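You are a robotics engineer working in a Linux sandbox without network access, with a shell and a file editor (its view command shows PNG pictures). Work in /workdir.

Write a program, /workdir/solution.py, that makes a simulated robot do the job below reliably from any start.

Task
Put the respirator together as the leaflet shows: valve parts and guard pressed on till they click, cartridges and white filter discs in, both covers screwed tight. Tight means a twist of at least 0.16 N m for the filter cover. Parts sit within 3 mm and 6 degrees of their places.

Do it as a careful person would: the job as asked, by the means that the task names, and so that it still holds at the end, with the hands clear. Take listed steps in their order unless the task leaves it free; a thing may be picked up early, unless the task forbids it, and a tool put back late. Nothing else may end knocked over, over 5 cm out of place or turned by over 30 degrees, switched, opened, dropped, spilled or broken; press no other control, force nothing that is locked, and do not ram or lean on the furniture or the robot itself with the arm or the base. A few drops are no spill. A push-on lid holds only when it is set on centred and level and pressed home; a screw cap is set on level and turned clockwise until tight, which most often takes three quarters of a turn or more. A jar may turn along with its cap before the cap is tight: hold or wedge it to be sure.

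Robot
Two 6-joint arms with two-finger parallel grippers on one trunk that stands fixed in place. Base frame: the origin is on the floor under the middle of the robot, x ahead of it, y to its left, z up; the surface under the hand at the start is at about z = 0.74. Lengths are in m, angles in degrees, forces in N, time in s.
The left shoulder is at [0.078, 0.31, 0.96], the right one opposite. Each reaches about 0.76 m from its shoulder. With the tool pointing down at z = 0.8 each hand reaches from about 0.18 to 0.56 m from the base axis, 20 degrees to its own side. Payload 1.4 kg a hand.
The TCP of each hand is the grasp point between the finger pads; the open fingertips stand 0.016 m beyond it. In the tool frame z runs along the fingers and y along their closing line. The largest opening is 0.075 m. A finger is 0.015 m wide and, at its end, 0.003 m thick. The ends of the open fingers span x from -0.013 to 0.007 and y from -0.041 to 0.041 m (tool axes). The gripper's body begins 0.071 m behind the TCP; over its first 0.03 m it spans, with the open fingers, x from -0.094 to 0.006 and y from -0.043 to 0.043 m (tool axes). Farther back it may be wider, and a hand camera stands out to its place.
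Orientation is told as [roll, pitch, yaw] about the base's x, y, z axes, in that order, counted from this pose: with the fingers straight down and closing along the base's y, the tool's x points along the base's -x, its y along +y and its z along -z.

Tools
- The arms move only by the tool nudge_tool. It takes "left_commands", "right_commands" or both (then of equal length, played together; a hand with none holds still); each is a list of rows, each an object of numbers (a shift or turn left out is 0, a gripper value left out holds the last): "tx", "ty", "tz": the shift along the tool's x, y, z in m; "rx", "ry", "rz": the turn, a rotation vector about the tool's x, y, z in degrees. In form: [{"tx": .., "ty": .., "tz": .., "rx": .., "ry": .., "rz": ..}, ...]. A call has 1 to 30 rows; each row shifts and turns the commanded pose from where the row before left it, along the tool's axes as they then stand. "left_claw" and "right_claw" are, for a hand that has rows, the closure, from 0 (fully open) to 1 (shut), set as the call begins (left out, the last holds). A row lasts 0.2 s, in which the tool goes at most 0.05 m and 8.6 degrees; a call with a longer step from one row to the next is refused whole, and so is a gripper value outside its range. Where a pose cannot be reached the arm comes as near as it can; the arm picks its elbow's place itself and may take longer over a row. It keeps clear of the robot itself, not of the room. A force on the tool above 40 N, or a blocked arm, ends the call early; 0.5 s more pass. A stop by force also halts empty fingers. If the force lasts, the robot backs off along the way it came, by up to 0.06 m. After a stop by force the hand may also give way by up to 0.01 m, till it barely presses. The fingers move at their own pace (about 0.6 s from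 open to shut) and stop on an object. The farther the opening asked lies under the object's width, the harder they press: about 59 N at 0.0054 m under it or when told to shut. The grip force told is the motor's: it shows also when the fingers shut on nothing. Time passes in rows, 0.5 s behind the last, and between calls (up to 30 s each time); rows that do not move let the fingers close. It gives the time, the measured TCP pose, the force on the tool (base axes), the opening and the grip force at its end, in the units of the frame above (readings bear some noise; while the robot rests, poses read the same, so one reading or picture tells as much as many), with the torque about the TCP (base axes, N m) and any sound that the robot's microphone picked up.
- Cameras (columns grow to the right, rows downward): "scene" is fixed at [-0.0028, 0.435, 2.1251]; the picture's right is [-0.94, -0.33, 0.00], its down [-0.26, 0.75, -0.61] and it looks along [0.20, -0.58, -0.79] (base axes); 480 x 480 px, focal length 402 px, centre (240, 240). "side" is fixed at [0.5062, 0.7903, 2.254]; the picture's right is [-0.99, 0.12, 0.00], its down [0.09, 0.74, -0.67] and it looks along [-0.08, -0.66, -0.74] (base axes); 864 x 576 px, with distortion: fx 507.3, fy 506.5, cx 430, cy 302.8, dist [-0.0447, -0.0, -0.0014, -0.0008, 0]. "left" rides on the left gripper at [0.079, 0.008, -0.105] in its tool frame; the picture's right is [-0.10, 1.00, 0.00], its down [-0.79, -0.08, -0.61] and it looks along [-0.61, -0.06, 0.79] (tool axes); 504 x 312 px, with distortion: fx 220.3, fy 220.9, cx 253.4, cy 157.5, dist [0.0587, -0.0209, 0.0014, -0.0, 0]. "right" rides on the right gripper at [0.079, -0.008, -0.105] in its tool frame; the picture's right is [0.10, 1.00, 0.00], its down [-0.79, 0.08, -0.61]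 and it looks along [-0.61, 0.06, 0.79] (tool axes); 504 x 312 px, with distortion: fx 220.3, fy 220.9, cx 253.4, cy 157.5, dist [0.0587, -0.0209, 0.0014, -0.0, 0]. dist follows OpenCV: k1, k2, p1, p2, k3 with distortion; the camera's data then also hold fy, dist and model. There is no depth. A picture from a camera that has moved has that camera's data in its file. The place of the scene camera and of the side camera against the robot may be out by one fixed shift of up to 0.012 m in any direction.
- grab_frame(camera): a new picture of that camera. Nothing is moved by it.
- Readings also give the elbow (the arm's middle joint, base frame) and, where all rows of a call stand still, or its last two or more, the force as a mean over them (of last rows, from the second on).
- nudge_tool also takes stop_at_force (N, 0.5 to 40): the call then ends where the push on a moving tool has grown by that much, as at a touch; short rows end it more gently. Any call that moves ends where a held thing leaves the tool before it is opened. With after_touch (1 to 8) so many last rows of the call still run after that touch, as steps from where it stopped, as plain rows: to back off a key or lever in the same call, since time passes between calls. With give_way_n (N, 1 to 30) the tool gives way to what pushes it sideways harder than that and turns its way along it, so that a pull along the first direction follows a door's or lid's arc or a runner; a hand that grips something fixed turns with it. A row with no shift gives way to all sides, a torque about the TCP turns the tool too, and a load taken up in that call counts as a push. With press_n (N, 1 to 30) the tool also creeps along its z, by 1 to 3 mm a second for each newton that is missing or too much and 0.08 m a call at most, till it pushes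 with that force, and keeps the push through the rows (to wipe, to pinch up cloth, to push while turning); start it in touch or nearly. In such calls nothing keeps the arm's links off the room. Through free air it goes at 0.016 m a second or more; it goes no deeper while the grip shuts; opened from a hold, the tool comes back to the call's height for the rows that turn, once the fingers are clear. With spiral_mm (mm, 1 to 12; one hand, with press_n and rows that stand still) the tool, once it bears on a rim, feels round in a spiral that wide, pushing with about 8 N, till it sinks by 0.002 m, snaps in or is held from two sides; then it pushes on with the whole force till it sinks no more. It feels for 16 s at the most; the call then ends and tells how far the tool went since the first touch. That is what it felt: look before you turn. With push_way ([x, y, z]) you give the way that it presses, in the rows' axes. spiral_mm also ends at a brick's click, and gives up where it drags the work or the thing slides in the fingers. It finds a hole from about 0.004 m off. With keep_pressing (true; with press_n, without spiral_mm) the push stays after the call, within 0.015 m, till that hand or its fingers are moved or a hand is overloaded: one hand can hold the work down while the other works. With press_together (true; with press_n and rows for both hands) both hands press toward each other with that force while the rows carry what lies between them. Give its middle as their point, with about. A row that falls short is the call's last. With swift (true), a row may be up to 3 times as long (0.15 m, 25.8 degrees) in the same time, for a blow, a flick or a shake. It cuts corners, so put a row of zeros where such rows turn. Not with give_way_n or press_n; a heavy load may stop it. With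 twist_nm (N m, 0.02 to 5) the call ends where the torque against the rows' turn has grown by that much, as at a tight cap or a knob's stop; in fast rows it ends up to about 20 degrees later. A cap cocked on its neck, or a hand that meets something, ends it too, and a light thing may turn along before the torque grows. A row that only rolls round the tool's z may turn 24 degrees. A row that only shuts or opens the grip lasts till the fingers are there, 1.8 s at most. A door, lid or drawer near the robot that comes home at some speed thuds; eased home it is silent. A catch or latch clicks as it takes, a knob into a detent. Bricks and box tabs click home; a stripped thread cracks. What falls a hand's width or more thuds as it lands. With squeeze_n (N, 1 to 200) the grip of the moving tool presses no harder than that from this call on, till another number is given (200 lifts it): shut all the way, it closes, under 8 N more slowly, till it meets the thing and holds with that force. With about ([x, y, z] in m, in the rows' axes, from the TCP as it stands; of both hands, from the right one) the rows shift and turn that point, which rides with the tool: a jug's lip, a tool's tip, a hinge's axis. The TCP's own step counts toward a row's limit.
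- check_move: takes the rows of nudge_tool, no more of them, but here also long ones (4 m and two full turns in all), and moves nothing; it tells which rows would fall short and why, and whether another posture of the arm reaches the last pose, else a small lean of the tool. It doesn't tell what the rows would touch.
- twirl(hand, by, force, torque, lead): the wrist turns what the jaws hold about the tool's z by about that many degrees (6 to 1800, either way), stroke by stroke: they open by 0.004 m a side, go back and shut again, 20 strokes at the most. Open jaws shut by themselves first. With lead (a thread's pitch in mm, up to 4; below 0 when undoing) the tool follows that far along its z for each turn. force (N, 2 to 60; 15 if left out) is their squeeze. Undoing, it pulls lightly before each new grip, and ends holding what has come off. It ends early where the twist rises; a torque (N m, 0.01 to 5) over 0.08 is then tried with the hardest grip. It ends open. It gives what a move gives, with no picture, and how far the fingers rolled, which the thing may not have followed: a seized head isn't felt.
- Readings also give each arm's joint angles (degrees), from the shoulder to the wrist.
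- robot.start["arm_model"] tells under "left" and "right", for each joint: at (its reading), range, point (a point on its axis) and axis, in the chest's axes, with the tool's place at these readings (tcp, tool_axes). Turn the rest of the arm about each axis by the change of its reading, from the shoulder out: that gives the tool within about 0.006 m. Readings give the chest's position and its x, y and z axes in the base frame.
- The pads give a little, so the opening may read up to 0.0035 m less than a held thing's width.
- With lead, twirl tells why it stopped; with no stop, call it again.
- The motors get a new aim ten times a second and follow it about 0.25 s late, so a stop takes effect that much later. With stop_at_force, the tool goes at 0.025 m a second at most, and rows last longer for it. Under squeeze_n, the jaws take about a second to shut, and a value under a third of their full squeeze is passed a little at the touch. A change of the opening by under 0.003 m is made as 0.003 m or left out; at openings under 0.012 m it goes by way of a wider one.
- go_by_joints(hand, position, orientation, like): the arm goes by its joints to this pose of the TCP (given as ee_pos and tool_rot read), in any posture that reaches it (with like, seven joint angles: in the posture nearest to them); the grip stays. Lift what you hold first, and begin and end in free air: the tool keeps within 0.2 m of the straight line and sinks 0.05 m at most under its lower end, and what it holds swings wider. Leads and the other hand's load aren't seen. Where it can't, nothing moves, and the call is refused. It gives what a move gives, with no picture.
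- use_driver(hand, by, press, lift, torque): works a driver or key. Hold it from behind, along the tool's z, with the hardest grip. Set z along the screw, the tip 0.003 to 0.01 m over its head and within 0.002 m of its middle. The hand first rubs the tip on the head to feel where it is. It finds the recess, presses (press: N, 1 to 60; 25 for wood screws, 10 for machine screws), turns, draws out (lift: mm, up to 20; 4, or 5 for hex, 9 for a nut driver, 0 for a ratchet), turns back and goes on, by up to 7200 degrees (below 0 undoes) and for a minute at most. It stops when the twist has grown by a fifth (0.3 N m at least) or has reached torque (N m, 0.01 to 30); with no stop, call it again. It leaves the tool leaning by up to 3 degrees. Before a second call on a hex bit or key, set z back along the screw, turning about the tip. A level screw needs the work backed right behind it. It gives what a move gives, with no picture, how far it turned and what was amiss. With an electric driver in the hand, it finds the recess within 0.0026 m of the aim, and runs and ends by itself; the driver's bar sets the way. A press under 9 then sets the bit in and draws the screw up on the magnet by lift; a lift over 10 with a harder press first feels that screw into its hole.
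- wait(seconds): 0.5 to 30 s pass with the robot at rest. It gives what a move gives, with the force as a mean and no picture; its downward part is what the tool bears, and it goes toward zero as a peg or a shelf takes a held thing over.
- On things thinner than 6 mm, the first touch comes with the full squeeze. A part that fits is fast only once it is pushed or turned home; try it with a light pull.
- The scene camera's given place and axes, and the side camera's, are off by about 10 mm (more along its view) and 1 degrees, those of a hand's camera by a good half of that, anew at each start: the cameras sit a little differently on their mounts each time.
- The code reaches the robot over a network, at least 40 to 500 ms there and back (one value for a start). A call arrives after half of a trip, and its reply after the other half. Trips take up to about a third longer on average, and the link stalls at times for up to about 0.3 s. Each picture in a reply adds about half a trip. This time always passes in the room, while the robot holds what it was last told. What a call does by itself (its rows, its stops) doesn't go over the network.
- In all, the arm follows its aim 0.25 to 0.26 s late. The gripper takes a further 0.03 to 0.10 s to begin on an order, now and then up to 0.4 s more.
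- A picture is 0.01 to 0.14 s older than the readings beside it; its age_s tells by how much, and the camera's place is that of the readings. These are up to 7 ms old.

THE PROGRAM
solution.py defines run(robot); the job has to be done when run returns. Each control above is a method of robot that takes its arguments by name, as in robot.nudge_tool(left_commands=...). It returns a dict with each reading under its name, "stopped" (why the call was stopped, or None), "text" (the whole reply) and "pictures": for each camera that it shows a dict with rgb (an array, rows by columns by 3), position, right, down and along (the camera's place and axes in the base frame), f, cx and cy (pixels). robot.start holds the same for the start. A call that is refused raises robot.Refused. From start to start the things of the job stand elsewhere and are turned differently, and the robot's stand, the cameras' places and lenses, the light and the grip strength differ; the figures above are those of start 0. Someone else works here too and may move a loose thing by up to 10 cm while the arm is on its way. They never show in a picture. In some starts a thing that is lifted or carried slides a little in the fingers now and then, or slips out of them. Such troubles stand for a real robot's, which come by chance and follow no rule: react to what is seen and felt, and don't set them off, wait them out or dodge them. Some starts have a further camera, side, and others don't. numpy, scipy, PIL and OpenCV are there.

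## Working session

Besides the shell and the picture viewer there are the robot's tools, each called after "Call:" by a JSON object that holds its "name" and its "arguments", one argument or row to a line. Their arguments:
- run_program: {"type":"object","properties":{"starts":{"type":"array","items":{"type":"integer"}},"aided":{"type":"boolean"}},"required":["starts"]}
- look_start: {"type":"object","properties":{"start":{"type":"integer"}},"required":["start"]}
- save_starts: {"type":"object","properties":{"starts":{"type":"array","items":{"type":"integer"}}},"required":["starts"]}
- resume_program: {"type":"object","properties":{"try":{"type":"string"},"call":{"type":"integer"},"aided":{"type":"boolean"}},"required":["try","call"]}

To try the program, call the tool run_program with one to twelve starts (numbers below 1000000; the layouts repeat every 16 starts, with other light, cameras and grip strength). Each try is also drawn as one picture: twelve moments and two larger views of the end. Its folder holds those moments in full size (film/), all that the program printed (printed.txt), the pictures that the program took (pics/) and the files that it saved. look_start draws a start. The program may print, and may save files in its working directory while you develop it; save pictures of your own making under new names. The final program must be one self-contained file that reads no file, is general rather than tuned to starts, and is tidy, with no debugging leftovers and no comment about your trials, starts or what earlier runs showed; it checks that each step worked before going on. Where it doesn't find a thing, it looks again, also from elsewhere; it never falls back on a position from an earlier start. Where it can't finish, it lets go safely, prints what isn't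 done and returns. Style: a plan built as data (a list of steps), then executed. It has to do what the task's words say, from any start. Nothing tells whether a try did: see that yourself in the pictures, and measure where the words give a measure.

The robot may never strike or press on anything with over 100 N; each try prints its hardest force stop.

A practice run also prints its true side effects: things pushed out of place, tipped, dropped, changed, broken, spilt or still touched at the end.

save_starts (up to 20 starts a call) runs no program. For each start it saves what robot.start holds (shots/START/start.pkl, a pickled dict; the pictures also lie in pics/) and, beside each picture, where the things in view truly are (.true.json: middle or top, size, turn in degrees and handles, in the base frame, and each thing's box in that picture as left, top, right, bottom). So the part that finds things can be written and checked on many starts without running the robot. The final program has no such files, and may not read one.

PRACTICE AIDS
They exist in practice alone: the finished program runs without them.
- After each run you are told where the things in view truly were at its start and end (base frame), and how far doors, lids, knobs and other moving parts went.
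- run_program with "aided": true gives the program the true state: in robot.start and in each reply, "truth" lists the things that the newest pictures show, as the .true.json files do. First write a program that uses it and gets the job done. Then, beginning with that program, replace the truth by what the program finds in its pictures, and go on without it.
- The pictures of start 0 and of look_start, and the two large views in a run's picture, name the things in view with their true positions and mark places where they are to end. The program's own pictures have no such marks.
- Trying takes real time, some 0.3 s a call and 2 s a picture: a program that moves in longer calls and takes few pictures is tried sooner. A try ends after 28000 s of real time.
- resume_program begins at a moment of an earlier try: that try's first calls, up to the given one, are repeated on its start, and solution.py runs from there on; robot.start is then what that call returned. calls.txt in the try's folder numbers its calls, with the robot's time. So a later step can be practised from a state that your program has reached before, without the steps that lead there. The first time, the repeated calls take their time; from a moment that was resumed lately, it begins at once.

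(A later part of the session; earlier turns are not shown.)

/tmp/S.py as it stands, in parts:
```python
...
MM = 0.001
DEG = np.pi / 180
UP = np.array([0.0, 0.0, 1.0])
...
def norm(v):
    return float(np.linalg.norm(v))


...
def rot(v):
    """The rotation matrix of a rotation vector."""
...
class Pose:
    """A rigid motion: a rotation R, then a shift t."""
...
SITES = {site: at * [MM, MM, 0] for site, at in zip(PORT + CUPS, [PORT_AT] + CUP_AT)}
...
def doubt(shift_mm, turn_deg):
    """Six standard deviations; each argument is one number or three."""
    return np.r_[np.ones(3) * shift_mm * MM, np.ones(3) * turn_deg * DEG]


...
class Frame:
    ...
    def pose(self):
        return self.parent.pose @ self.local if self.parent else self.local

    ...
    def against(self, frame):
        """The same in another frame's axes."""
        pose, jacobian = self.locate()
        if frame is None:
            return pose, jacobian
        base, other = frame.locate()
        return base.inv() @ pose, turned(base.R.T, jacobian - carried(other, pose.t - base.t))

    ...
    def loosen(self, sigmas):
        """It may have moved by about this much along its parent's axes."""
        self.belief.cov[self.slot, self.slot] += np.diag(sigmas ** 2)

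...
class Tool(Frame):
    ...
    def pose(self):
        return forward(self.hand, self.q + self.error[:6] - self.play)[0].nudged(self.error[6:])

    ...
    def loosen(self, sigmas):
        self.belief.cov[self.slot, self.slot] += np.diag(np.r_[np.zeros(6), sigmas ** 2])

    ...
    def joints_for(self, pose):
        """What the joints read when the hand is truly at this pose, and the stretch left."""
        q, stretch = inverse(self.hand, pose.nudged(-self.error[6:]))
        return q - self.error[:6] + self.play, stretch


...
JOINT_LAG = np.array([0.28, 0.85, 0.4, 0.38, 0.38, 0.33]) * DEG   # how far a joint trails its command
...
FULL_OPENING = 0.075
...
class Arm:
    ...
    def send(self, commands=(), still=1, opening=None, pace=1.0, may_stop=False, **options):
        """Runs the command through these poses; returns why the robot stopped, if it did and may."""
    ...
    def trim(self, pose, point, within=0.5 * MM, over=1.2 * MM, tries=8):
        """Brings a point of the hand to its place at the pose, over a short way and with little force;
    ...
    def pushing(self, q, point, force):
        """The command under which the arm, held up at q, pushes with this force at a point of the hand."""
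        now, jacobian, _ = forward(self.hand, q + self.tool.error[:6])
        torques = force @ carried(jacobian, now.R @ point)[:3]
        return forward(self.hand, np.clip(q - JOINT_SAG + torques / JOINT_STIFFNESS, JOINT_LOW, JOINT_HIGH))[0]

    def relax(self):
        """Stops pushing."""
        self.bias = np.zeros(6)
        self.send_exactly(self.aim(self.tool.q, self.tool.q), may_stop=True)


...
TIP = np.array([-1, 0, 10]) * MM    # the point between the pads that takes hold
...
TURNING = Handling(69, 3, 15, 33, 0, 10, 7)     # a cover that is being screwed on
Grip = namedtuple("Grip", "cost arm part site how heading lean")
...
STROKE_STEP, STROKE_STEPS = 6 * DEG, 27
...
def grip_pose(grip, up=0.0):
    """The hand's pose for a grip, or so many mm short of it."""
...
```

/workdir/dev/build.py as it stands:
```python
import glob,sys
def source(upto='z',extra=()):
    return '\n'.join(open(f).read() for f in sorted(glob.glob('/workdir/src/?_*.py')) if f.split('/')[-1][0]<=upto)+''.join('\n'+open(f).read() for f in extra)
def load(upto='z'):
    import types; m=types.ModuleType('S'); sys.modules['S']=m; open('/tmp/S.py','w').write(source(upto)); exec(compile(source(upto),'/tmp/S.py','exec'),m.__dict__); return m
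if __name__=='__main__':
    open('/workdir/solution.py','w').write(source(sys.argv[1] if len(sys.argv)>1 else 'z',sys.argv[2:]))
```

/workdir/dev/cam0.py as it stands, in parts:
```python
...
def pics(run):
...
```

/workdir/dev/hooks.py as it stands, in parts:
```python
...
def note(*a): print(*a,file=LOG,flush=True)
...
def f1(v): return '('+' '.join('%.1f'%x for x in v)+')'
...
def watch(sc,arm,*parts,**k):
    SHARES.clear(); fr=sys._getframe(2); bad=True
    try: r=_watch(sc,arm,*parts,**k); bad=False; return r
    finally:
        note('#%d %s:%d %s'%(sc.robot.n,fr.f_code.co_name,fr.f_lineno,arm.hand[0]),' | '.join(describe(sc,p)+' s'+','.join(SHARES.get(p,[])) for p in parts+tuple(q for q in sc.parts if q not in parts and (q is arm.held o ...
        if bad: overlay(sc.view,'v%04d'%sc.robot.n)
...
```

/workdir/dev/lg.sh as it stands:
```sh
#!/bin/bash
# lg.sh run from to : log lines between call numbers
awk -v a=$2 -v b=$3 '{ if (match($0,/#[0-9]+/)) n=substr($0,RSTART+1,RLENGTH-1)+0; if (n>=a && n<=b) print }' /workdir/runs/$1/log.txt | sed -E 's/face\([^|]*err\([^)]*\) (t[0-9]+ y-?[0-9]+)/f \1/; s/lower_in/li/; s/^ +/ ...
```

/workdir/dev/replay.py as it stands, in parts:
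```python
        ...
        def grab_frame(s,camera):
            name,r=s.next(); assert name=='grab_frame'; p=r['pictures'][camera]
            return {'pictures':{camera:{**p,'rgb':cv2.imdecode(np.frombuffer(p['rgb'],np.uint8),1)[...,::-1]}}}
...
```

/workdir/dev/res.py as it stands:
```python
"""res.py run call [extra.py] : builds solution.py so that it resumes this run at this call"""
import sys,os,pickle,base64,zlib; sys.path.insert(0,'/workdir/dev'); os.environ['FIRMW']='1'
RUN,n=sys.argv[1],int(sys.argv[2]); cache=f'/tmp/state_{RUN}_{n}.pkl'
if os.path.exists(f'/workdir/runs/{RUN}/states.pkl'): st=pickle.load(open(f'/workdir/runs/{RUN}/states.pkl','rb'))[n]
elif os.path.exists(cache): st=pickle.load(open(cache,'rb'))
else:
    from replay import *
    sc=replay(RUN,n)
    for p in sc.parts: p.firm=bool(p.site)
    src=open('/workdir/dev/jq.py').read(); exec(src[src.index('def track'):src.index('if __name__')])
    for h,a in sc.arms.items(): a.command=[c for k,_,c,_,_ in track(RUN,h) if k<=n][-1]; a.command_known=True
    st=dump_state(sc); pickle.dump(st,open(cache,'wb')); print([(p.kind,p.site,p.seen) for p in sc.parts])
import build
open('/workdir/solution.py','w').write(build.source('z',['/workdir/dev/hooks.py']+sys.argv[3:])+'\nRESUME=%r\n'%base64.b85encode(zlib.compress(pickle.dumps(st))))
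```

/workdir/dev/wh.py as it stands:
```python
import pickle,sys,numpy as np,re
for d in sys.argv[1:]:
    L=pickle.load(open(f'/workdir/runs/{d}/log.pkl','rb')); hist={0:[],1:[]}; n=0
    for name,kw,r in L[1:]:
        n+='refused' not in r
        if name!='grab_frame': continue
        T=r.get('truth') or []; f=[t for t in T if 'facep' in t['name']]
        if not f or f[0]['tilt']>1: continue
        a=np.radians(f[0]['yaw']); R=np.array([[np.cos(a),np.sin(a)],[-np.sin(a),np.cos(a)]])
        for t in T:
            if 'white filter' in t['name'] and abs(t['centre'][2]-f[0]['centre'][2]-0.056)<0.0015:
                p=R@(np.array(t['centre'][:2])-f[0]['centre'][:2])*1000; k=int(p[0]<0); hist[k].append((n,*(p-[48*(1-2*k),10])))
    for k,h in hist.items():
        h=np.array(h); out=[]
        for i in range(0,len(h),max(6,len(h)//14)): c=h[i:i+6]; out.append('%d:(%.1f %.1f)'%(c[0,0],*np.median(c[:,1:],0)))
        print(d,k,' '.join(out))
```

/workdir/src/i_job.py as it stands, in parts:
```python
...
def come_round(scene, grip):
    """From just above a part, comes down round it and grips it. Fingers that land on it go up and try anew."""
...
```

```bash
cd /workdir && OMP_NUM_THREADS=1 python3 dev/wh.py 035_start23; bash dev/lg.sh 035_start23 174 212 200; python3 - <<'EOF'
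import pickle
L=pickle.load(open('/workdir/runs/035_start23/log.pkl','rb'))
r=[x[2] for x in L if x[0]=='grab_frame'][-1]
for t in r['truth']: print(t)
EOF
```

```text
035_start23 0 3:(-0.5 0.5) 31:(-0.5 0.5) 48:(-0.5 0.5) 69:(-0.4 -0.5) 91:(-0.4 -0.5) 136:(-0.4 -0.5) 160:(-0.4 -0.5) 186:(-0.4 -0.5) 204:(-0.5 0.5) 222:(-0.5 0.5) 269:(-1.5 -0.7) 316:(-2.1 -0.9) 366:(-3.0 -0.6) 397:(-1.9 -0.6) 443:(-1.9 -0.6) 493:(-2.6 -1.8)
035_start23 1 3:(-0.7 1.5) 31:(-0.7 1.5) 48:(-0.7 1.5) 69:(-0.7 1.5) 91:(-0.7 1.5) 136:(-0.7 1.5) 160:(-0.7 1.5) 186:(-0.7 1.5) 204:(0.3 2.5) 222:(0.3 2.5) 269:(0.1 0.7) 316:(-0.6 1.7) 366:(0.4 0.6) 397:(-0.0 0.7) 443:(1.0 0.9) 493:(0.2 -0.3)
#174 take:1532 r cove on(-0.1 -0.2 73.5) t0.6 true(-0.4 -0.5 74.5) t0 y257 s92 | cove(412 -220 818) t1 err(-10 -3 0) t0 s75 F(-1 0 -2) w68.4
>> #174 li second cup in hand(1.4 -0.1 26.4)(-7 0 -57) t=912 real=147
#177 li:1604 r f t0 y87 s81 | cove on(-0.1 -0.2 73.5) t0.6 true(-0.4 -0.5 74.5) t0 y257 s94 | cove on(1.1 -0.6 136.3) t0.4 true(0.4 0.5 136.5) t1 y179 s72 F(5 3 2) w68.4
#179 li:1607 r f t0 y87 s73 | cove on(-0.1 -0.3 73.6) t0.6 true(-0.4 -0.5 74.5) t0 y257 s96 | cove on(0.7 -3.0 125.4) t0.6 true(-0.5 -1.5 126.5) t2 y178 s73 F(-1 0 2) w68.4
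#181 li:1607 r f t0 y87 s83 | cove on(-0.1 -0.3 73.5) t0.7 true(-0.4 -0.5 74.5) t0 y257 s98 | cove on(1.6 -0.5 110.1) t0.2 true(0.4 0.5 110.5) t1 y179 s75 F(-0 -1 2) w68.4
 trim (-1.4 -1.0 -7.1) -> (0.5 -0.1 -0.6) 4
#186 li:1612 r f t0 y87 s86 | cove on(-0.0 -0.3 73.5) t0.7 true(-0.4 -0.5 74.5) t0 y257 s98 | cove on(-0.2 0.8 103.9) t1.2 true(-0.7 1.5 104.5) t1 y179 s75 F(-2 -0 -0) w68.4
 trim (0.8 -0.3 -6.8) -> (-0.1 -0.2 0.8) 3
#190 descend:1599 r f t0 y87 s90 | cove on(0.0 -0.3 73.4) t0.7 true(-0.4 -0.5 74.5) t0 y257 s100 | cove on(-0.2 -0.0 96.0) t1.7 true(-0.6 -0.5 95.5) t1 y179 s75 F(-0 0 -1) w68.4
 trim (0.1 0.2 -3.7) -> (-0.3 0.2 0.1) 1
#192 descend:1599 r f t0 y87 s94 | cove on(0.0 -0.4 73.4) t0.7 true(-0.4 -0.5 74.5) t0 y257 s98 | cove on(0.1 -0.6 92.5) t1.9 true(0.4 -0.5 92.5) t1 y179 s77 F(-3 -3 -0) w68.4
 trim (-0.6 0.2 -5.0) -> (-0.1 0.2 -0.1) 1
#194 descend:1599 r f t0 y87 s89 | cove on(0.0 -0.4 73.4) t0.7 true(-0.4 -0.5 74.5) t0 y257 s98 | cove on(-0.2 -0.0 87.9) t2.3 true(-0.6 -0.5 87.5) t1 y179 s77 F(-2 -1 1) w68.4
 trim (0.1 0.2 -4.4) -> (1.1 0.2 1.0) 1
#196 take_aim:1491 r f t0 y87 s98 | cove on(0.0 -0.4 73.4) t0.7 true(-0.4 -0.5 74.5) t0 y257 s100 | cove on(-0.6 0.6 82.4) t2.8 true(-0.6 0.5 82.5) t2 y179 s77 F(-1 -1 1) w68.4
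 line_up (0.8 0.2 -3.9) -> (-1.7 0.1 -3.8) 1
#198 take_aim:1491 r f t0 y87 s98 | cove on(0.0 -0.4 73.4) t0.7 true(-0.4 -0.5 74.5) t0 y257 s100 | cove on(0.8 -1.4 82.1) t2.3 true(0.5 -1.5 82.5) t2 y179 s78 F(-2 -2 -1) w68.4
 sink (-1.6 0.2 -6.6) -> (0.4 0.2 -0.8) 2
#201 li:1618 r f t0 y87 s100 | cove on(0.0 -0.4 73.4) t0.7 true(-0.4 -0.5 74.5) t0 y257 s97 | cove on(-0.1 -0.1 76.2) t3.1 true(-0.6 -0.5 76.5) t2 y179 s80 F(-2 -1 1) w68.4
 #202 li F(0.6 0.8 1.2) Tz -0.04 moved(0.3 0.2 -0.1) yaw 0
 #203 li F(-3.2 -1.9 2.4) Tz 0.07 moved(0.1 0.0 -0.8) yaw -0
#204 li:1626 r f t0 y87 s100 | cove on(0.0 -0.4 73.3) t0.7 true(-0.4 -0.5 74.5) t0 y257 s97 | cove on(0.4 -0.6 75.3) t3.0 true(0.4 -0.5 76.5) t2 y179 s79 F(-3 -2 2) w68.4
>> #204 catch_thread  t=932 real=176
 #205 catch_thread F(1.2 0.4 3.6) Tz -0.01 moved(-0.6 -0.3 -0.4) yaw 0 w68.8 g8
#206 catch_thread:1670 r f t0 y87 s100 | cove on(0.0 -0.4 73.3) t0.7 true(-0.5 0.5 74.5) t0 y257 s95 | cove on(0.5 -0.4 74.7) t0.8 true(-0.6 0.5 75.5) t0 y179 s78 F(1 0 4) w68.8
 #207 sweep F(1.2 1.5 2.2) Tz 0.06 moved(-0.2 0.8 -0.6) yaw -44 w68.8 g8
 #208 relax F(-2.6 -1.8 -0.5) Tz 0.03 moved(0.0 0.0 0.2) yaw 0
#210 leave_on:1693 r f t0 y87 s61,57! | cove on(-0.2 -0.4 73.5) t0.8 true(0.5 0.6 74.5) t0 y257 s90 | cove on(0.6 -0.1 74.0) t0.9 true(0.4 0.5 74.5) t0 y135 s84 F(-1 -1 -1) w75.1
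#212 leave_on:1695 r f t0 y87 s74 | cove on(-0.2 -0.4 73.5) t0.8 true(0.5 0.6 74.5) t0 y257 s91 | cove on(0.5 -0.2 73.9) t0.9 true(0.4 0.5 74.5) t0 y135 s93 F(-2 -0 -3) w75.1
>> #212 tighten  t=942 real=194
{'name': 'respirator facepiece', 'centre': [0.395, -0.059, 0.787], 'size': [0.16, 0.143, 0.078], 'yaw': 70.0, 'tilt': 0, 'foot_top_z': [0.748, 0.826]}
{'name': 'filter cartridge', 'centre': [0.402, -0.011, 0.827], 'size': [0.058, 0.058, 0.026], 'yaw': -113.0, 'tilt': 0, 'foot_top_z': [0.814, 0.84]}
{'name': 'white filter disc', 'centre': [0.402, -0.013, 0.843], 'size': [0.057, 0.057, 0.006], 'yaw': -139.0, 'tilt': 0, 'foot_top_z': [0.84, 0.846]}
{'name': 'filter cartridge', 'centre': [0.368, -0.1, 0.827], 'size': [0.058, 0.058, 0.026], 'yaw': -112.0, 'tilt': 0, 'foot_top_z': [0.814, 0.84]}
{'name': 'white filter disc', 'centre': [0.369, -0.1, 0.843], 'size': [0.057, 0.057, 0.006], 'yaw': -72.0, 'tilt': 0, 'foot_top_z': [0.84, 0.846]}
{'name': 'valve guard', 'centre': [0.444, -0.077, 0.816], 'size': [0.04, 0.04, 0.034], 'yaw': -110.0, 'tilt': 0, 'foot_top_z': [0.799, 0.833]}
{'name': 'filter cover', 'centre': [0.402, -0.01, 0.834], 'size': [0.07, 0.07, 0.033], 'yaw': 10.0, 'tilt': 0, 'foot_top_z': [0.817, 0.85]}
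{'name': 'filter cover', 'centre': [0.369, -0.1, 0.834], 'size': [0.07, 0.07, 0.033], 'yaw': -112.0, 'tilt': 0, 'foot_top_z': [0.817, 0.85]}
{'name': 'respirator board', 'centre': [0.47, -0.05, 0.748], 'size': [0.66, 0.3, 0.016], 'yaw': -90.0, 'tilt': 0, 'foot_top_z': [0.74, 0.756]}
{'name': 'respirator leaflet', 'centre': [0.754, -0.042, 0.873], 'size': [0.42, 0.193, 0.265], 'yaw': -91.0, 'tilt': 0, 'foot_top_z': [0.74, 1.005]}
```

```bash
cd /workdir && bash dev/lg.sh 035_start23 311 408 190 | grep -v "trim\|sink\|line_up"; echo; bash dev/lg.sh 035_start23 488 530 190 | grep -v "trim\|sink\|line_up"
```

```text
>> #311 stroke left lean 0 162 deg, turned 528 fork 76 t=1066 real=316
 #312 sweep F(4.8 -4.0 0.1) Tz 0.02 moved(1.1 -2.0 1.8) yaw 162 w75.1 g0
#313 stroke:1771 l cove on(-0.5 -0.4 69.5) t0.8 true(0.5 -0.6 70.5) t0 y134 s92 | cove on(0.5 -0.3 74.4) t0.9 true(0.1 0.7 74.5) t0 y135 s78 F(5 -4 0) w75.1
#316 take_aim:1491 l cove on(-0.5 -0.4 69.3) t0.8 true(0.5 -0.6 70.5) t0 y134 s91 | cove on(0.5 -0.3 74.4) t0.9 true(0.1 0.7 74.5) t0 y135 s83 F(-1 1 1) w75.1
#318 take_aim:1491 l cove on(-0.5 -0.4 69.3) t0.8 true(0.5 -0.6 70.5) t0 y134 s92 | cove on(0.5 -0.3 74.4) t0.9 true(0.1 0.7 74.5) t0 y135 s80 F(2 -2 -0) w75.1
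#326 come_round:1507 l cove on(-0.6 -0.4 69.2) t0.8 true(0.5 -0.6 70.5) t0 y134 s83 | cove on(0.5 -0.3 74.4) t0.9 true(0.1 0.7 74.5) t0 y135 s88 F(-3 2 0) w75.1
 #327 come_round F(0.1 -0.0 1.5) Tz 0.03 moved(0.5 -0.4 -0.1) yaw 0 w69.6 g8
 #329 sweep F(5.4 -4.8 3.0) Tz 0.05 moved(-1.3 2.5 -0.4) yaw -161 w69.2 g27
 #330 relax F(-2.7 2.5 -0.8) Tz 0.03 moved(0.6 0.1 0.1) yaw 0
>> #337 stroke left lean 0 162 deg, turned 690 fork 76 t=1100 real=354
 #338 sweep F(6.3 -5.2 0.5) Tz -0.04 moved(0.2 -1.9 1.5) yaw 161 w75.1 g0
#339 stroke:1771 l cove on(-0.6 -0.4 67.9) t0.8 true(-0.7 0.2 69.5) t0 y333 s96 | cove on(0.5 -0.3 74.4) t1.0 true(-0.0 -0.1 74.5) t0 y135 s84 F(6 -5 0) w75.1
#341 take_aim:1491 l cove on(-0.5 -0.4 67.7) t0.8 true(-0.7 0.2 69.5) t0 y333 s90 | cove on(0.5 -0.3 74.4) t1.0 true(-0.0 -0.1 74.5) t0 y135 s85 F(-4 2 2) w75.1
#343 take_aim:1491 l cove on(-0.5 -0.4 67.6) t0.8 true(-0.7 0.2 69.5) t0 y333 s93 | cove on(0.5 -0.3 74.4) t1.0 true(-0.0 -0.1 74.5) t0 y135 s73 F(1 -1 0) w75.1
#351 come_round:1507 l cove on(-0.5 -0.4 67.7) t0.8 true(-0.7 0.2 69.5) t0 y333 s83 | cove on(0.5 -0.3 74.4) t1.0 true(-0.0 -0.1 74.5) t0 y135 s83 F(-5 3 0) w75.1
 #352 come_round F(-1.5 1.4 1.1) Tz 0.03 moved(-0.3 0.2 0.1) yaw -0 w69.2 g7
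 #354 nudge_tool {'stopped': 'stopped in row 8 (left hand): the torque grew by the amount asked; the commanded pose is now the measured one', 'stopped in row 8 (left hand)': 'the torque grew
 #354 sweep F(2.2 -1.2 2.0) Tz -0.10 moved(7.0 -0.9 0.6) yaw -40 w68.8 g27
 #355 relax F(-6.0 3.5 -0.8) Tz -0.01 moved(-0.2 0.2 -0.0) yaw -0
 #356 nudge_tool {'stopped': 'stopped in row 3 (left hand): the torque grew by the amount asked; the commanded pose is now the measured one', 'stopped in row 3 (left hand)': 'the torque grew
 #356 sweep F(2.6 -2.2 0.5) Tz -0.14 moved(0.9 0.1 0.1) yaw -1 w68.8 g27
 #357 relax F(-7.3 6.8 -2.0) Tz 0.00 moved(-0.3 0.4 -0.0) yaw -0
#366 tighten:1824 l cove on(-0.6 -0.4 67.7) t0.8 true(-0.0 0.0 69.5) t0 y301 s96 | cove on(0.5 -0.3 74.5) t1.0 true(0.6 -0.4 74.5) t0 y136 s86 F(1 -2 -1) w75.1
>> #370 tighten  t=1143 real=397
#373 tighten:1814 r cove on(0.5 -0.2 74.5) t1.0 true(0.6 -0.4 74.5) t0 y136 s91 | cove on(-0.0 -0.1 69.0) t0.0 true(-0.0 0.0 69.5) t0 y301 s98 F(-3 -3 -1) w75.1
>> #373 set_fork  t=1154 real=405
#376 set_fork:1753 l cove on(-0.0 -0.1 68.9) t0.2 true(-0.0 0.0 69.5) t0 y301 s81 | cove on(0.5 -0.2 74.5) t1.0 true(0.6 -0.4 74.5) t0 y136 s-,- F(-0 0 1) w75.1
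#379 set_fork:1753 l cove on(-0.0 -0.1 68.9) t0.3 true(-0.0 0.0 69.5) t0 y301 s80 | cove on(0.5 -0.2 74.5) t1.0 true(0.6 -0.4 74.5) t0 y136 s-,- F(4 1 -2) w75.1
#383 set_fork:1753 l cove on(-0.0 -0.1 68.8) t0.2 true(-0.0 0.0 69.5) t0 y301 s75 | cove on(0.5 -0.2 74.5) t1.0 true(0.6 -0.4 74.5) t0 y136 s-,- F(4 1 -1) w75.1
>> #384 stroke right lean 0 162 deg, turned 44 fork 76 t=1169 real=415
#386 stroke:1771 r cove on(0.5 -0.2 74.5) t0.9 true(0.6 -0.4 74.5) t0 y136 s88 | cove on(-0.1 -0.2 69.0) t0.2 true(-0.0 0.0 69.5) t0 y301 s100 F(-0 1 2) w75.1
#389 take_aim:1491 r cove on(0.5 -0.2 74.5) t0.9 true(0.6 -0.4 74.5) t0 y136 s88 | cove on(-0.1 -0.3 69.1) t0.1 true(-0.0 0.0 69.5) t0 y301 s96 F(3 3 -1) w75.1
#397 come_round:1507 r cove on(0.5 -0.2 74.5) t0.9 true(0.6 -0.4 74.5) t0 y136 s83 | cove on(-0.1 -0.3 69.2) t0.1 true(-0.0 0.0 69.5) t0 y301 s-,- F(-1 -1 1) w75.1
 #398 come_round F(-1.6 -1.4 0.5) Tz 0.04 moved(0.1 0.1 -0.2) yaw 0 w69.6 g7
 #399 sweep F(5.3 3.0 1.4) Tz 0.09 moved(-3.3 -1.5 -3.2) yaw -162 w69.6 g6
 #400 relax F(-1.6 -1.9 0.6) Tz 0.03 moved(0.2 0.1 -0.2) yaw -0
>> #408 stroke right lean 0 162 deg, turned 205 fork 76 t=1196 real=454

>> #488 stroke right lean 0 162 deg, turned 689 fork 76 t=1293 real=623
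 #489 sweep F(4.3 3.4 0.1) Tz -0.02 moved(5.4 -2.0 5.4) yaw 161 w75.1 g0
#490 stroke:1771 r cove on(0.4 0.0 68.9) t0.7 true(-0.0 0.7 69.5) t0 y217 s92 | cove on(-0.3 -0.5 69.1) t0.2 true(0.0 -0.1 69.5) t0 y300 s100 F(4 3 0) w75.1
#493 take_aim:1491 r cove on(0.4 0.0 68.9) t0.7 true(-0.0 0.7 69.5) t0 y217 s94 | cove on(-0.3 -0.5 69.1) t0.2 true(0.0 -0.1 69.5) t0 y300 s100 F(-3 -3 -1) w75.1
#497 take_aim:1491 r cove on(0.4 0.0 68.9) t0.7 true(-0.0 0.7 69.5) t0 y217 s95 | cove on(-0.3 -0.5 69.1) t0.2 true(0.0 -0.1 69.5) t0 y300 s100 F(-2 -2 -2) w75.1
#510 come_round:1507 r cove on(0.4 0.0 68.9) t0.6 true(-0.0 0.7 69.5) t0 y217 s88 | cove on(-0.3 -0.5 69.1) t0.2 true(0.0 -0.1 69.5) t0 y300 s-,- F(1 1 -1) w75.1
 #511 come_round F(0.6 0.5 -0.0) Tz 0.00 moved(0.1 0.0 -0.2) yaw -0 w69.6 g8
 #513 nudge_tool {'stopped': 'stopped in row 9 (right hand): the torque grew by the amount asked; the commanded pose is now the measured one', 'stopped in row 9 (right hand)': 'the torque gr
 #513 sweep F(-0.2 1.1 0.1) Tz -0.08 moved(-0.5 2.3 -0.1) yaw -42 w69.2 g27
 #514 relax F(-1.0 -0.7 0.0) Tz -0.03 moved(0.2 0.4 -0.2) yaw -0
 #515 nudge_tool {'stopped': 'stopped in row 4 (right hand): the torque grew by the amount asked; the commanded pose is now the measured one', 'stopped in row 4 (right hand)': 'the torque gr
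 #515 sweep F(1.4 0.6 0.3) Tz -0.08 moved(-0.2 1.7 -0.1) yaw -3 w69.2 g27
 #516 relax F(-2.4 -1.8 -0.2) Tz -0.01 moved(-0.2 -0.2 0.0) yaw -0
#524 tighten:1824 r cove on(0.4 0.0 68.7) t0.6 true(0.6 0.4 69.5) t0 y178 s97 | cove on(-0.3 -0.5 69.1) t0.2 true(0.4 0.2 69.5) t0 y300 s92 F(-2 -1 -2) w75.1
END real=695 calls=529
```

```bash
cd /workdir && cat > dev/wh2.py <<'EOF'
import pickle,sys,numpy as np
d=sys.argv[1]; L=pickle.load(open(f'/workdir/runs/{d}/log.pkl','rb')); n=0; last={}; ev=[]
for name,kw,r in L[1:]:
    n+='refused' not in r
    if name!='grab_frame':
        rows=[v for k,v in kw.items() if k.endswith('commands')]; c=[v for k,v in kw.items() if k.endswith('claw')]
        ev.append('j' if name=='go_by_joints' else 'c' if name=='check_move' else ('open' if c[0]<.9 else 'shut%d'%kw.get('squeeze_n',0)) if c else 'N%d'%len(rows[0])); continue
    T=r.get('truth') or []; f=[t for t in T if 'facep' in t['name']]
    if not f: continue
    f=f[0]; a=np.radians(f['yaw']); R=np.array([[np.cos(a),np.sin(a)],[-np.sin(a),np.cos(a)]]); now=dict(last); now['f']=(round(f['centre'][0]*1000),round(f['centre'][1]*1000),f['yaw'],f['tilt'])
    for t in T:
        for nm,z in (('white filter',0.056),('filter cart',0.040)):
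            if nm in t['name'] and abs(t['centre'][2]-f['centre'][2]-z)<0.003:
                p=R@(np.array(t['centre'][:2])-f['centre'][:2])*1000; k=int(p[0]<0); now[nm[0]+str(k)]=(*np.round(p-[48*(1-2*k),10],1).tolist(),int((t['yaw']-f['yaw'])%360),round((t['centre'][2]-f['centre'][2])*1000))
    if now!=last: print(n,''.join(e if len(e)==1 else ' '+e+' ' for e in ev)[-60:],'|',' '.join(f'{k}{now[k]}' for k in sorted(now)).replace(',','')); ev=[]
    last=now
EOF
python3 dev/wh2.py 035_start23 | cut -c1-220 | head -70
```

```text
3 c open  | f(389 -58 87.0 0) f0(0.5 0.6 177 40) f1(-0.7 1.5 178 40) w0(-0.5 0.5 152 56) w1(-0.7 1.5 218 56)
60 jjjjjjjjjjjjjjjjjjj shut30  N6  N6  N11  N2  N4 jjjjjjjjjjjj | f(389 -59 87.0 0) f0(1.5 0.6 177 40) f1(-0.7 1.5 178 40) w0(0.5 0.6 152 56) w1(-0.7 1.5 217 56)
63 jj | f(389 -58 87.0 0) f0(0.5 0.6 177 40) f1(-0.7 1.5 178 40) w0(-0.5 0.5 152 56) w1(-0.7 1.5 218 56)
69  shut7  N13 j open  | f(388 -58 87.0 0) f0(0.6 -0.4 177 40) f1(-0.6 0.5 178 40) w0(-0.4 -0.5 152 56) w1(-0.7 1.5 217 56)
206 jjjjjjjjjj shut30  N6  N6  N5  N2  N3 jjjjjjjjjjjjjjj shut7  | f(389 -58 87.0 0) f0(0.5 0.6 177 40) f1(-0.7 1.5 178 40) w0(-0.5 1.5 152 56) w1(-0.7 2.5 218 56)
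210  N13 j open  | f(389 -59 87.0 0) f0(1.5 0.6 177 40) f1(0.3 1.5 178 40) w0(-0.5 0.5 152 56) w1(0.3 2.5 217 56)
264 jj N4 jjjj N4 jjjjjjjjjjjjjjjj shut7  N29 j open jjjjjj N24  | f(389 -59 86.0 0) f0(0.3 1.4 178 40) f1(0.1 0.7 178 40) w0(-0.6 0.3 152 56) w1(0.1 1.7 218 56)
289 jjjjjjjjjj shut7  N29 j open jjjjjj N24  | f(388 -59 86.0 0) f0(0.5 -0.6 177 40) f1(0.1 0.7 178 40) w0(-1.5 -0.7 152 56) w1(0.1 0.7 218 56)
313 jjjjjjjjj shut7  N29 j open jjjjjj N24  | f(388 -59 86.0 0) f0(0.5 -0.6 177 40) f1(0.1 0.7 178 40) w0(-1.5 -0.7 152 56) w1(0.1 1.7 217 56)
339 jjjjjjjjjj shut7  shut30  N29 j open jjjjjj N24  | f(388 -59 85.0 0) f0(-0.7 0.2 177 40) f1(-0.1 0.8 178 40) w0(-2.6 -1.0 151 56) w1(-1.2 1.8 218 56)
366 jjjjjjjjj shut7  shut30  N29 j N17 j open jjjjjjj | f(390 -60 77.0 0) f0(-0.0 0.0 178 40) f1(0.4 0.6 179 40) w0(-3.0 -0.6 152 56) w1(0.4 0.6 218 56)
410  j N4 jj N4  N4  N4 jjjjjjjjj shut7  N29 j open jjjjjjj N24  | f(391 -60 76.0 0) f0(0.0 -0.1 177 40) f1(-0.0 0.7 179 40) w0(-1.9 -0.6 151 56) w1(-0.0 0.7 218 56)
413 jj | f(391 -60 76.0 0) f0(0.0 -0.1 177 40) f1(-0.0 0.7 179 40) w0(-1.9 -0.6 152 56) w1(-0.0 0.7 218 56)
426 jjjjjjjjjjj | f(391 -60 76.0 0) f0(0.0 -0.1 178 40) f1(-0.0 0.7 179 40) w0(-1.9 -0.6 152 56) w1(-0.0 0.7 218 56)
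438  shut7  N29 j open jjjjjj N24  | f(391 -60 76.0 0) f0(-0.2 0.9 178 40) f1(-0.0 0.7 179 40) w0(-1.9 -0.6 152 56) w1(-0.0 0.7 218 56)
463 jjjjjjjjjj shut7  N29 j open jjjjjj N24  | f(391 -60 76.0 0) f0(-0.2 0.9 177 40) f1(-0.0 0.7 179 40) w0(-1.9 -0.6 152 56) w1(1.0 0.9 218 56)
477 jjjjjjjjjjj | f(391 -60 76.0 0) f0(-0.2 0.9 178 40) f1(-0.0 0.7 179 40) w0(-1.9 -0.6 152 56) w1(1.0 0.9 218 56)
490  shut7  shut30  N29 j open jjjjjj N24  | f(390 -60 76.0 0) f0(-0.9 -0.3 177 40) f1(-0.0 0.7 178 40) w0(-2.6 -1.8 151 56) w1(0.2 -0.3 218 56)
524 jjjjjjjjjjjjjjjjj shut7  shut30  N29 j N17 j open jjjjjj | f(395 -59 70.0 0) f0(-0.5 -0.2 177 40) f1(0.2 1.3 178 40) w0(-2.4 -0.8 151 56) w1(0.6 0.4 218 56)
```

```bash
cd /workdir && python3 dev/wh.py 031_start23 032_start23 033_start23 | cut -c1-330; python3 dev/wh2.py 031_start23 | cut -c1-200 | tail -22; python3 - <<'EOF'
import pickle
L=pickle.load(open('/workdir/runs/035_start23/log.pkl','rb'))
for x in L[325:333]: print(x[0],list(x[2].get('pictures') or {}),len(x[2].get('truth') or []))
EOF
```

```text
031_start23 0 3:(-0.5 0.5) 112:(0.6 -0.4) 240:(-0.4 -1.5) 359:(-0.5 -0.7) 530:(-2.4 -2.8) 723:(-2.2 -0.8) 931:(-1.3 1.3) 1056:(-0.8 0.1) 1126:(-0.8 0.1) 1195:(-0.8 0.1) 1264:(-0.8 0.1) 1334:(-0.8 0.1) 1401:(-0.8 0.1) 1469:(-0.8 0.1) 1538:(-0.8 0.1)
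031_start23 1 3:(-0.7 1.5) 112:(0.4 0.5) 240:(-0.7 1.5) 359:(3.2 -0.1) 530:(4.1 2.0) 723:(-0.8 1.2) 931:(0.1 1.2) 1056:(1.3 -2.1) 1126:(1.3 -2.1) 1195:(1.3 -2.1) 1264:(1.3 -2.1) 1334:(1.3 -2.1) 1401:(1.3 -2.1) 1469:(1.3 -2.1) 1538:(1.3 -2.1)
638  N4  N3  N2  N5  N5  N4  N5  N5  N5  N7  N7  N7  N6  N6  N6  | f(388 -64 87.0 7) f0(-0.5 -0.7 177 40) f1(4.3 2.7 178 43) w0(-2.4 -2.8 151 56) w1(7.2 3.9 220 59)
646  open  N5  open  N6  N4  N20  open  | f(390 -70 85.0 0) f0(-1.6 -0.9 178 40) f1(1.0 -0.1 178 40) w0(-3.5 -2.1 153 56) w1(0.9 0.9 219 56)
690  N3  N3  N2  N4  N3  N4  N5  N5  N5  N6  N6  N6  N6  N5  N5  | f(389 -67 86.0 5) f0(-1.6 -0.9 178 40) f1(4.1 2.0 178 43) w0(-3.5 -2.1 153 56) w1(5.9 4.1 219 59)
699  open  N6  open  N6  N4 j N20  open  | f(391 -70 86.0 0) f0(-0.6 0.3 178 40) f1(-0.9 0.6 179 40) w0(-2.5 -0.8 153 56) w1(-0.9 1.6 220 56)
744 4  N4  N3  N3  N4  N3  N3  N2  shut7  shut30  N29  N3  open  | f(387 -71 80.0 0) f0(0.1 -0.5 179 40) f1(-0.3 -1.2 180 40) w0(-1.9 -0.9 154 56) w1(-0.6 0.7 221 56)
770 2  N2  N4  N3  N4  N2  N3  N5  shut7  shut30  N29  N3  open  | f(389 -68 72.0 0) f0(-0.8 0.1 179 40) f1(-0.3 -0.5 180 40) w0(-2.7 -0.5 154 56) w1(-0.6 0.5 221 56)
832 2  N2  N4  N4  N2  N2  N4  N2  N4  N3  shut7  N29  N3  open  | f(390 -69 71.0 0) f0(-0.3 -1.0 178 40) f1(0.1 -0.0 179 40) w0(-2.2 -1.6 153 56) w1(-0.2 0.9 220 56)
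837  N5  N5  N4  N24  | f(390 -69 71.0 0) f0(-0.7 -0.0 178 40) f1(0.1 -0.0 179 40) w0(-2.2 -1.6 153 56) w1(-0.2 0.9 220 56)
840  N4  N2  | f(390 -69 71.0 0) f0(-0.7 -0.0 179 40) f1(0.1 -0.0 179 40) w0(-2.2 -1.6 153 56) w1(-0.2 0.9 220 56)
853  N2  N2  N5  N2  N3  N2  N2  N4  N3  N2  N5  N3  | f(390 -69 71.0 0) f0(-0.7 -0.0 179 40) f1(0.1 -0.0 179 40) w0(-1.3 -1.3 153 56) w1(-0.2 0.9 220 56)
858  shut7  N29  N3  open  | f(390 -69 71.0 0) f0(-0.7 -0.0 179 40) f1(0.1 -0.0 179 40) w0(-2.2 -1.6 153 56) w1(-0.2 0.9 220 56)
865  N5  N3  N5  N5  N2  N24  | f(390 -69 71.0 0) f0(-0.7 -0.0 179 40) f1(0.1 -0.0 180 40) w0(-2.2 -1.6 153 56) w1(-0.2 0.9 220 56)
886  N2  N2  N2  N5  N2  N3  N2  N2  N4  N2  N2  N4  N3  N2  N2  | f(390 -69 71.0 0) f0(-0.7 -0.0 179 40) f1(0.1 -0.0 180 40) w0(-2.6 -0.7 154 56) w1(-0.2 0.9 221 56)
891  shut7  N29  N3  open  | f(390 -69 71.0 0) f0(-0.7 -0.0 179 40) f1(0.1 -0.0 179 40) w0(-2.6 -0.7 153 56) w1(-0.2 0.9 220 56)
898  N5  N3  N4  N5  N2  N24  | f(390 -69 71.0 0) f0(-0.7 -0.0 179 40) f1(0.1 -0.0 180 40) w0(-2.6 -0.7 153 56) w1(-0.2 0.9 220 56)
922  N2  N4  N3  N2  N5  N3  N5  N4  N4  N6  N6  N8  N8  N8  N8  | f(384 -76 71.0 14) f0(-0.7 -0.0 179 40) f1(0.1 -0.0 180 40) w0(-2.6 -0.7 153 56) w1(-0.2 0.9 220 56)
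931  open  N5  open  N6  N5 j N27  open  | f(391 -66 74.0 0) f0(-0.1 0.6 178 40) f1(0.1 1.2 176 40) w0(-1.3 1.3 153 56) w1(0.1 1.2 219 56)
977  N3  N5  N2  N4  N3  N2  N5  N4  N5  N6  N4  N3  N3  N2  N2  | f(389 -64 77.0 0) f0(-1.2 0.8 179 40) f1(0.6 -0.4 178 40) w0(-1.0 -0.2 154 56) w1(0.1 -2.6 221 56)
982  shut7  N29  N3  open  | f(392 -64 74.0 0) f0(-1.0 0.3 178 40) f1(0.6 -0.7 177 40) w0(-1.0 0.3 153 56) w1(1.2 -2.6 221 56)
987  N5  N5  N5  N24  | f(392 -64 74.0 0) f0(-1.0 0.3 178 40) f1(0.6 -0.7 178 40) w0(-1.0 0.3 153 56) w1(1.2 -2.6 221 56)
1013 3  N2  N4  N2  N2  N4  N3  N2  shut7  shut30  N29  N3  open  | f(394 -67 70.0 0) f0(-0.8 0.8 178 40) f1(0.6 0.4 177 40) w0(-0.8 0.8 153 56) w1(1.6 -2.4 221 56)
1021  open  N5  open  N6  N4  N29  open  | f(394 -65 72.0 0) f0(-0.8 0.1 178 40) f1(0.6 -0.2 177 40) w0(-0.8 0.1 153 56) w1(1.3 -2.1 220 56)
go_by_joints [] 10
grab_frame ['left'] 10
nudge_tool [] 10
nudge_tool [] 10
nudge_tool [] 10
go_by_joints [] 10
nudge_tool [] 10
go_by_joints [] 10Traceback (most recent call last):
  File "/workdir/dev/wh.py", line 3, in <module>
    L=pickle.load(open(f'/workdir/runs/{d}/log.pkl','rb')); hist={0:[],1:[]}; n=0
                  ~~~~^^^^^^^^^^^^^^^^^^^^^^^^^^^^^^^^^^^
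FileNotFoundError: [Errno 2] No such file or directory: '/workdir/runs/032_start23/log.pkl'
```

```bash
cd /workdir && cat > dev/x_hop.py <<'EOF'
PICS=[]
def snap_(sc,hand,tag):
    r=sc.robot.grab_frame(camera=hand); T=r['truth']; f=[t for t in T if 'facep' in t['name']]; w=[]
    if f:
        f=f[0]
        for t in T:
            if 'white filter' in t['name']:
                p=rot(-UP*f['yaw']*DEG)@(np.array(t['centre'])-f['centre'])*1000; k=int(p[0]<0); w.append((k,f1(p[:2]-[48*(1-2*k),10])))
        note('  SNAP',tag,f['centre'],f['yaw'],f['tilt'],sorted(w))
    PICS.append((tag,sc.robot.n))
def sweep2(arm,start,centre,angle,force):
    q,lag,commands=arm.tool.q,0,[]
    for part in np.linspace(0,angle,int(np.ceil(abs(angle)/STROKE_STEP-0.01))+1)[1:]:
        turn=rot(UP*part); before,q=q,arm.tool.joints_for(Pose(centre+turn@(start.t-centre),turn@start.R))[0]
        lag=np.clip(lag+2*(q-before),-JOINT_LAG,JOINT_LAG); commands.append(arm.pushing(q+lag,TIP,force))
    return arm.send(commands,still=2,pace=1.12)
_stroke=stroke
def stroke(scene,strokes,cover,other,undo=False):
    arm,face,h=strokes.arm,scene.face,strokes.holder.hand
    _stroke(scene,strokes,cover,other)
    inward=-face.pose.R@SITES[cover.site]/norm(SITES[cover.site])
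    grip=Grip(0,arm,cover,None,TURNING,strokes.last,strokes.lean); come_round(scene,grip); arm.send(still=4,opening=FULL_OPENING)
    for i,(push,slant) in enumerate([(4,0)]*6+[(0,0)]*6+[(6,0.3)]*6+[(2,0)]*4):
        first,last=(strokes.last,strokes.first) if i%2==0 else (strokes.first,strokes.last)
        grip=grip._replace(heading=first)
        watch(scene,arm,cover); arm.trim(grip_pose(grip),TIP,MM,tries=3)
        note('VARIANT',i,push,slant); snap_(scene,h,(i,'before'))
        arm.send(still=6,opening=0,squeeze_n=7); snap_(scene,h,(i,'shut'))
        start,gripped=arm.tool.pose,cover.against(arm.tool)[0]
        sweep2(arm,start,cover.pose.t,last-first,push*(-UP+slant*inward)); snap_(scene,h,(i,'swept'))
        arm.relax(); snap_(scene,h,(i,'relaxed'))
        cover.loosen(doubt((0,0,1.3),0)); face.loosen(doubt((2,2,0.15),(0.2,0.2,2)))
        arm.send(still=4,opening=FULL_OPENING); snap_(scene,h,(i,'open')); snap_(scene,'scene',(i,'scene'))
    pickle.dump(PICS,open('pics.pkl','wb')); raise KeyboardInterrupt
EOF
OMP_NUM_THREADS=1 python3 dev/res.py 035_start23 212 dev/x_hop.py && sed -n 1,3p runs/035_start23/calls.txt | cut -c1-200; grep -n "" runs/035_start23/calls.txt | sed -n '884,892p' | cut -c1-150; wc -l runs/035_start23/calls.txt
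```

```text
1 0.8 s go_by_joints
2 3.6 s nudge_tool
3 4.5 s go_by_joints
884:884 938.0 s go_by_joints
885:885 939.8 s nudge_tool
886:886 939.9 s grab_frame
887:887 941.7 s nudge_tool
888:888 941.8 s grab_frame
889:889 946.6 s nudge_tool
890:890 951.0 s nudge_tool
891:891 951.1 s grab_frame
892:892 957.2 s nudge_tool
1205 runs/035_start23/calls.txt
```

Call:
{"name": "resume_program", "arguments": {
  "try": "035_start23",
  "call": 887,
  "aided": true
}}

```text
start 23: the program ran to its end; ended at 1304 s after 329 calls; force stops 0; side effects: none; picture: runs/036_start23/film.png
truly, at the start (base frame, m): respirator facepiece middle [0.506, -0.087, 0.787], turned 91.0 degrees; filter cartridge middle [0.481, 0.075, 0.761], turned -79.0 degrees; white filter disc middle [0.42, 0.215, 0.758], turned -90.0 degrees; filter cartridge middle [0.372, -0.224, 0.761], turned -114.0 degrees; white filter disc middle [0.42, -0.315, 0.758], turned -90.0 degrees; valve seat middle [0.4, 0.044, 0.76], turned 140.0 degrees; orange valve disc middle [0.383, -0.07, 0.754], turned -5.0 degrees; valve guard middle [0.375, -0.125, 0.765], turned -90.0 degrees; blue valve disc middle [0.302, 0.028, 0.746], turned -164.0 degrees; filter cover middle [0.451, 0.308, 0.761], turned 72.0 degrees; blue valve disc middle [0.461, -0.426, 0.746], turned 93.0 degrees; filter cover middle [0.641, -0.325, 0.762], turned -130.0 degrees; respirator board middle [0.47, -0.05, 0.748], turned -90.0 degrees
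truly, at the end (base frame, m): respirator facepiece middle [0.392, -0.057, 0.787], turned 85.0 degrees; filter cartridge middle [0.386, -0.009, 0.827], turned -97.0 degrees; white filter disc middle [0.387, -0.01, 0.843], turned -123.0 degrees; white filter disc middle [0.379, -0.106, 0.843], turned -58.0 degrees; valve guard middle [0.443, -0.061, 0.816], turned -95.0 degrees; filter cover middle [0.386, -0.008, 0.838], turned -177.0 degrees; filter cover middle [0.378, -0.104, 0.839], turned -139.0 degrees; respirator board middle [0.47, -0.05, 0.748], turned -90.0 degrees; respirator leaflet middle [0.754, -0.042, 0.873], turned -91.0 degrees
ABORTED
```

```bash
cd /workdir && cat > dev/t36.py <<'EOF'
import pickle,sys,numpy as np,cv2,re
run=sys.argv[1]
L=[x for x in pickle.load(open(f'/workdir/runs/{run}/log.pkl','rb')) if 'refused' not in x[2]]; P=dict(pickle.load(open(f'/workdir/runs/{run}/pics.pkl','rb')))
def im(tag):
    p=list(L[P[tag]][2]['pictures'].values())[0]; return cv2.imdecode(np.frombuffer(p['rgb'],np.uint8),1)
a=im((0,'before')); cv2.imwrite('/tmp/a.png',cv2.resize(np.hstack([a,im((0,'swept'))]),None,fx=1.3,fy=1.3))
EOF
python3 dev/t36.py 036_start23; grep "SNAP.*scene\|VARIANT" runs/036_start23/log.txt | paste - - | cut -c1-160
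```

```text
VARIANT 0 4 0	  SNAP (0, 'scene') [0.389, -0.058, 0.787] 88.0 0 [(0, '(-2.3 -0.4)'), (1, '(0.5 2.4)')]
VARIANT 1 4 0	  SNAP (1, 'scene') [0.389, -0.058, 0.787] 87.0 0 [(0, '(-2.5 0.4)'), (1, '(0.3 1.5)')]
VARIANT 2 4 0	  SNAP (2, 'scene') [0.389, -0.057, 0.787] 89.0 0 [(0, '(-2.1 -1.2)'), (1, '(-0.2 2.2)')]
VARIANT 3 4 0	  SNAP (3, 'scene') [0.389, -0.057, 0.787] 88.0 0 [(0, '(-2.3 -0.4)'), (1, '(-0.4 1.3)')]
VARIANT 4 4 0	  SNAP (4, 'scene') [0.389, -0.057, 0.787] 89.0 0 [(0, '(-2.2 -0.2)'), (1, '(-0.2 1.2)')]
VARIANT 5 4 0	  SNAP (5, 'scene') [0.389, -0.057, 0.787] 89.0 0 [(0, '(-2.2 -0.2)'), (1, '(-0.2 2.2)')]
VARIANT 6 0 0	  SNAP (6, 'scene') [0.389, -0.055, 0.787] 90.0 0 [(0, '(-2.0 1.0)'), (1, '(-1.0 1.0)')]
VARIANT 7 0 0	  SNAP (7, 'scene') [0.39, -0.056, 0.787] 88.0 0 [(0, '(-2.3 -0.4)'), (1, '(-1.4 1.3)')]
VARIANT 8 0 0	  SNAP (8, 'scene') [0.39, -0.054, 0.787] 90.0 0 [(0, '(-2.0 0.0)'), (1, '(-1.0 2.0)')]
VARIANT 9 0 0	  SNAP (9, 'scene') [0.389, -0.055, 0.787] 84.0 0 [(0, '(-1.8 -0.1)'), (1, '(-0.4 1.0)')]
VARIANT 10 0 0	  SNAP (10, 'scene') [0.391, -0.053, 0.787] 89.0 0 [(0, '(-2.1 -1.2)'), (1, '(-1.2 1.1)')]
VARIANT 11 0 0	  SNAP (11, 'scene') [0.392, -0.055, 0.787] 85.0 0 [(0, '(-1.6 -0.9)'), (1, '(-1.1 0.8)')]
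VARIANT 12 6 0.3	  SNAP (12, 'scene') [0.392, -0.055, 0.787] 85.0 0 [(0, '(-2.6 -1.0)'), (1, '(-2.0 -0.3)')]
VARIANT 13 6 0.3	  SNAP (13, 'scene') [0.392, -0.057, 0.787] 84.0 0 [(0, '(-0.7 -1.0)'), (1, '(-1.3 -0.1)')]
VARIANT 14 6 0.3	  SNAP (14, 'scene') [0.392, -0.057, 0.787] 85.0 0 [(0, '(-1.5 -1.9)'), (1, '(-0.1 0.8)')]
VARIANT 15 6 0.3	  SNAP (15, 'scene') [0.392, -0.057, 0.787] 84.0 0 [(0, '(-1.7 -1.1)'), (1, '(-1.3 -0.1)')]
VARIANT 16 6 0.3	  SNAP (16, 'scene') [0.392, -0.057, 0.787] 85.0 0 [(0, '(-1.6 -0.9)'), (1, '(-1.1 0.8)')]
VARIANT 17 6 0.3	  SNAP (17, 'scene') [0.391, -0.058, 0.787] 84.0 0 [(0, '(-0.7 -1.0)'), (1, '(-0.3 0.0)')]
VARIANT 18 2 0	  SNAP (18, 'scene') [0.392, -0.057, 0.787] 85.0 0 [(0, '(-1.6 -0.9)'), (1, '(-2.0 -0.3)')]
VARIANT 19 2 0	  SNAP (19, 'scene') [0.392, -0.058, 0.787] 84.0 0 [(0, '(-1.7 -1.1)'), (1, '(-1.3 -0.1)')]
VARIANT 20 2 0	  SNAP (20, 'scene') [0.392, -0.057, 0.787] 86.0 0 [(0, '(-1.5 -1.7)'), (1, '(-0.8 -0.4)')]
VARIANT 21 2 0	  SNAP (21, 'scene') [0.392, -0.057, 0.787] 85.0 0 [(0, '(-1.6 -0.9)'), (1, '(-1.9 -1.3)')]
```

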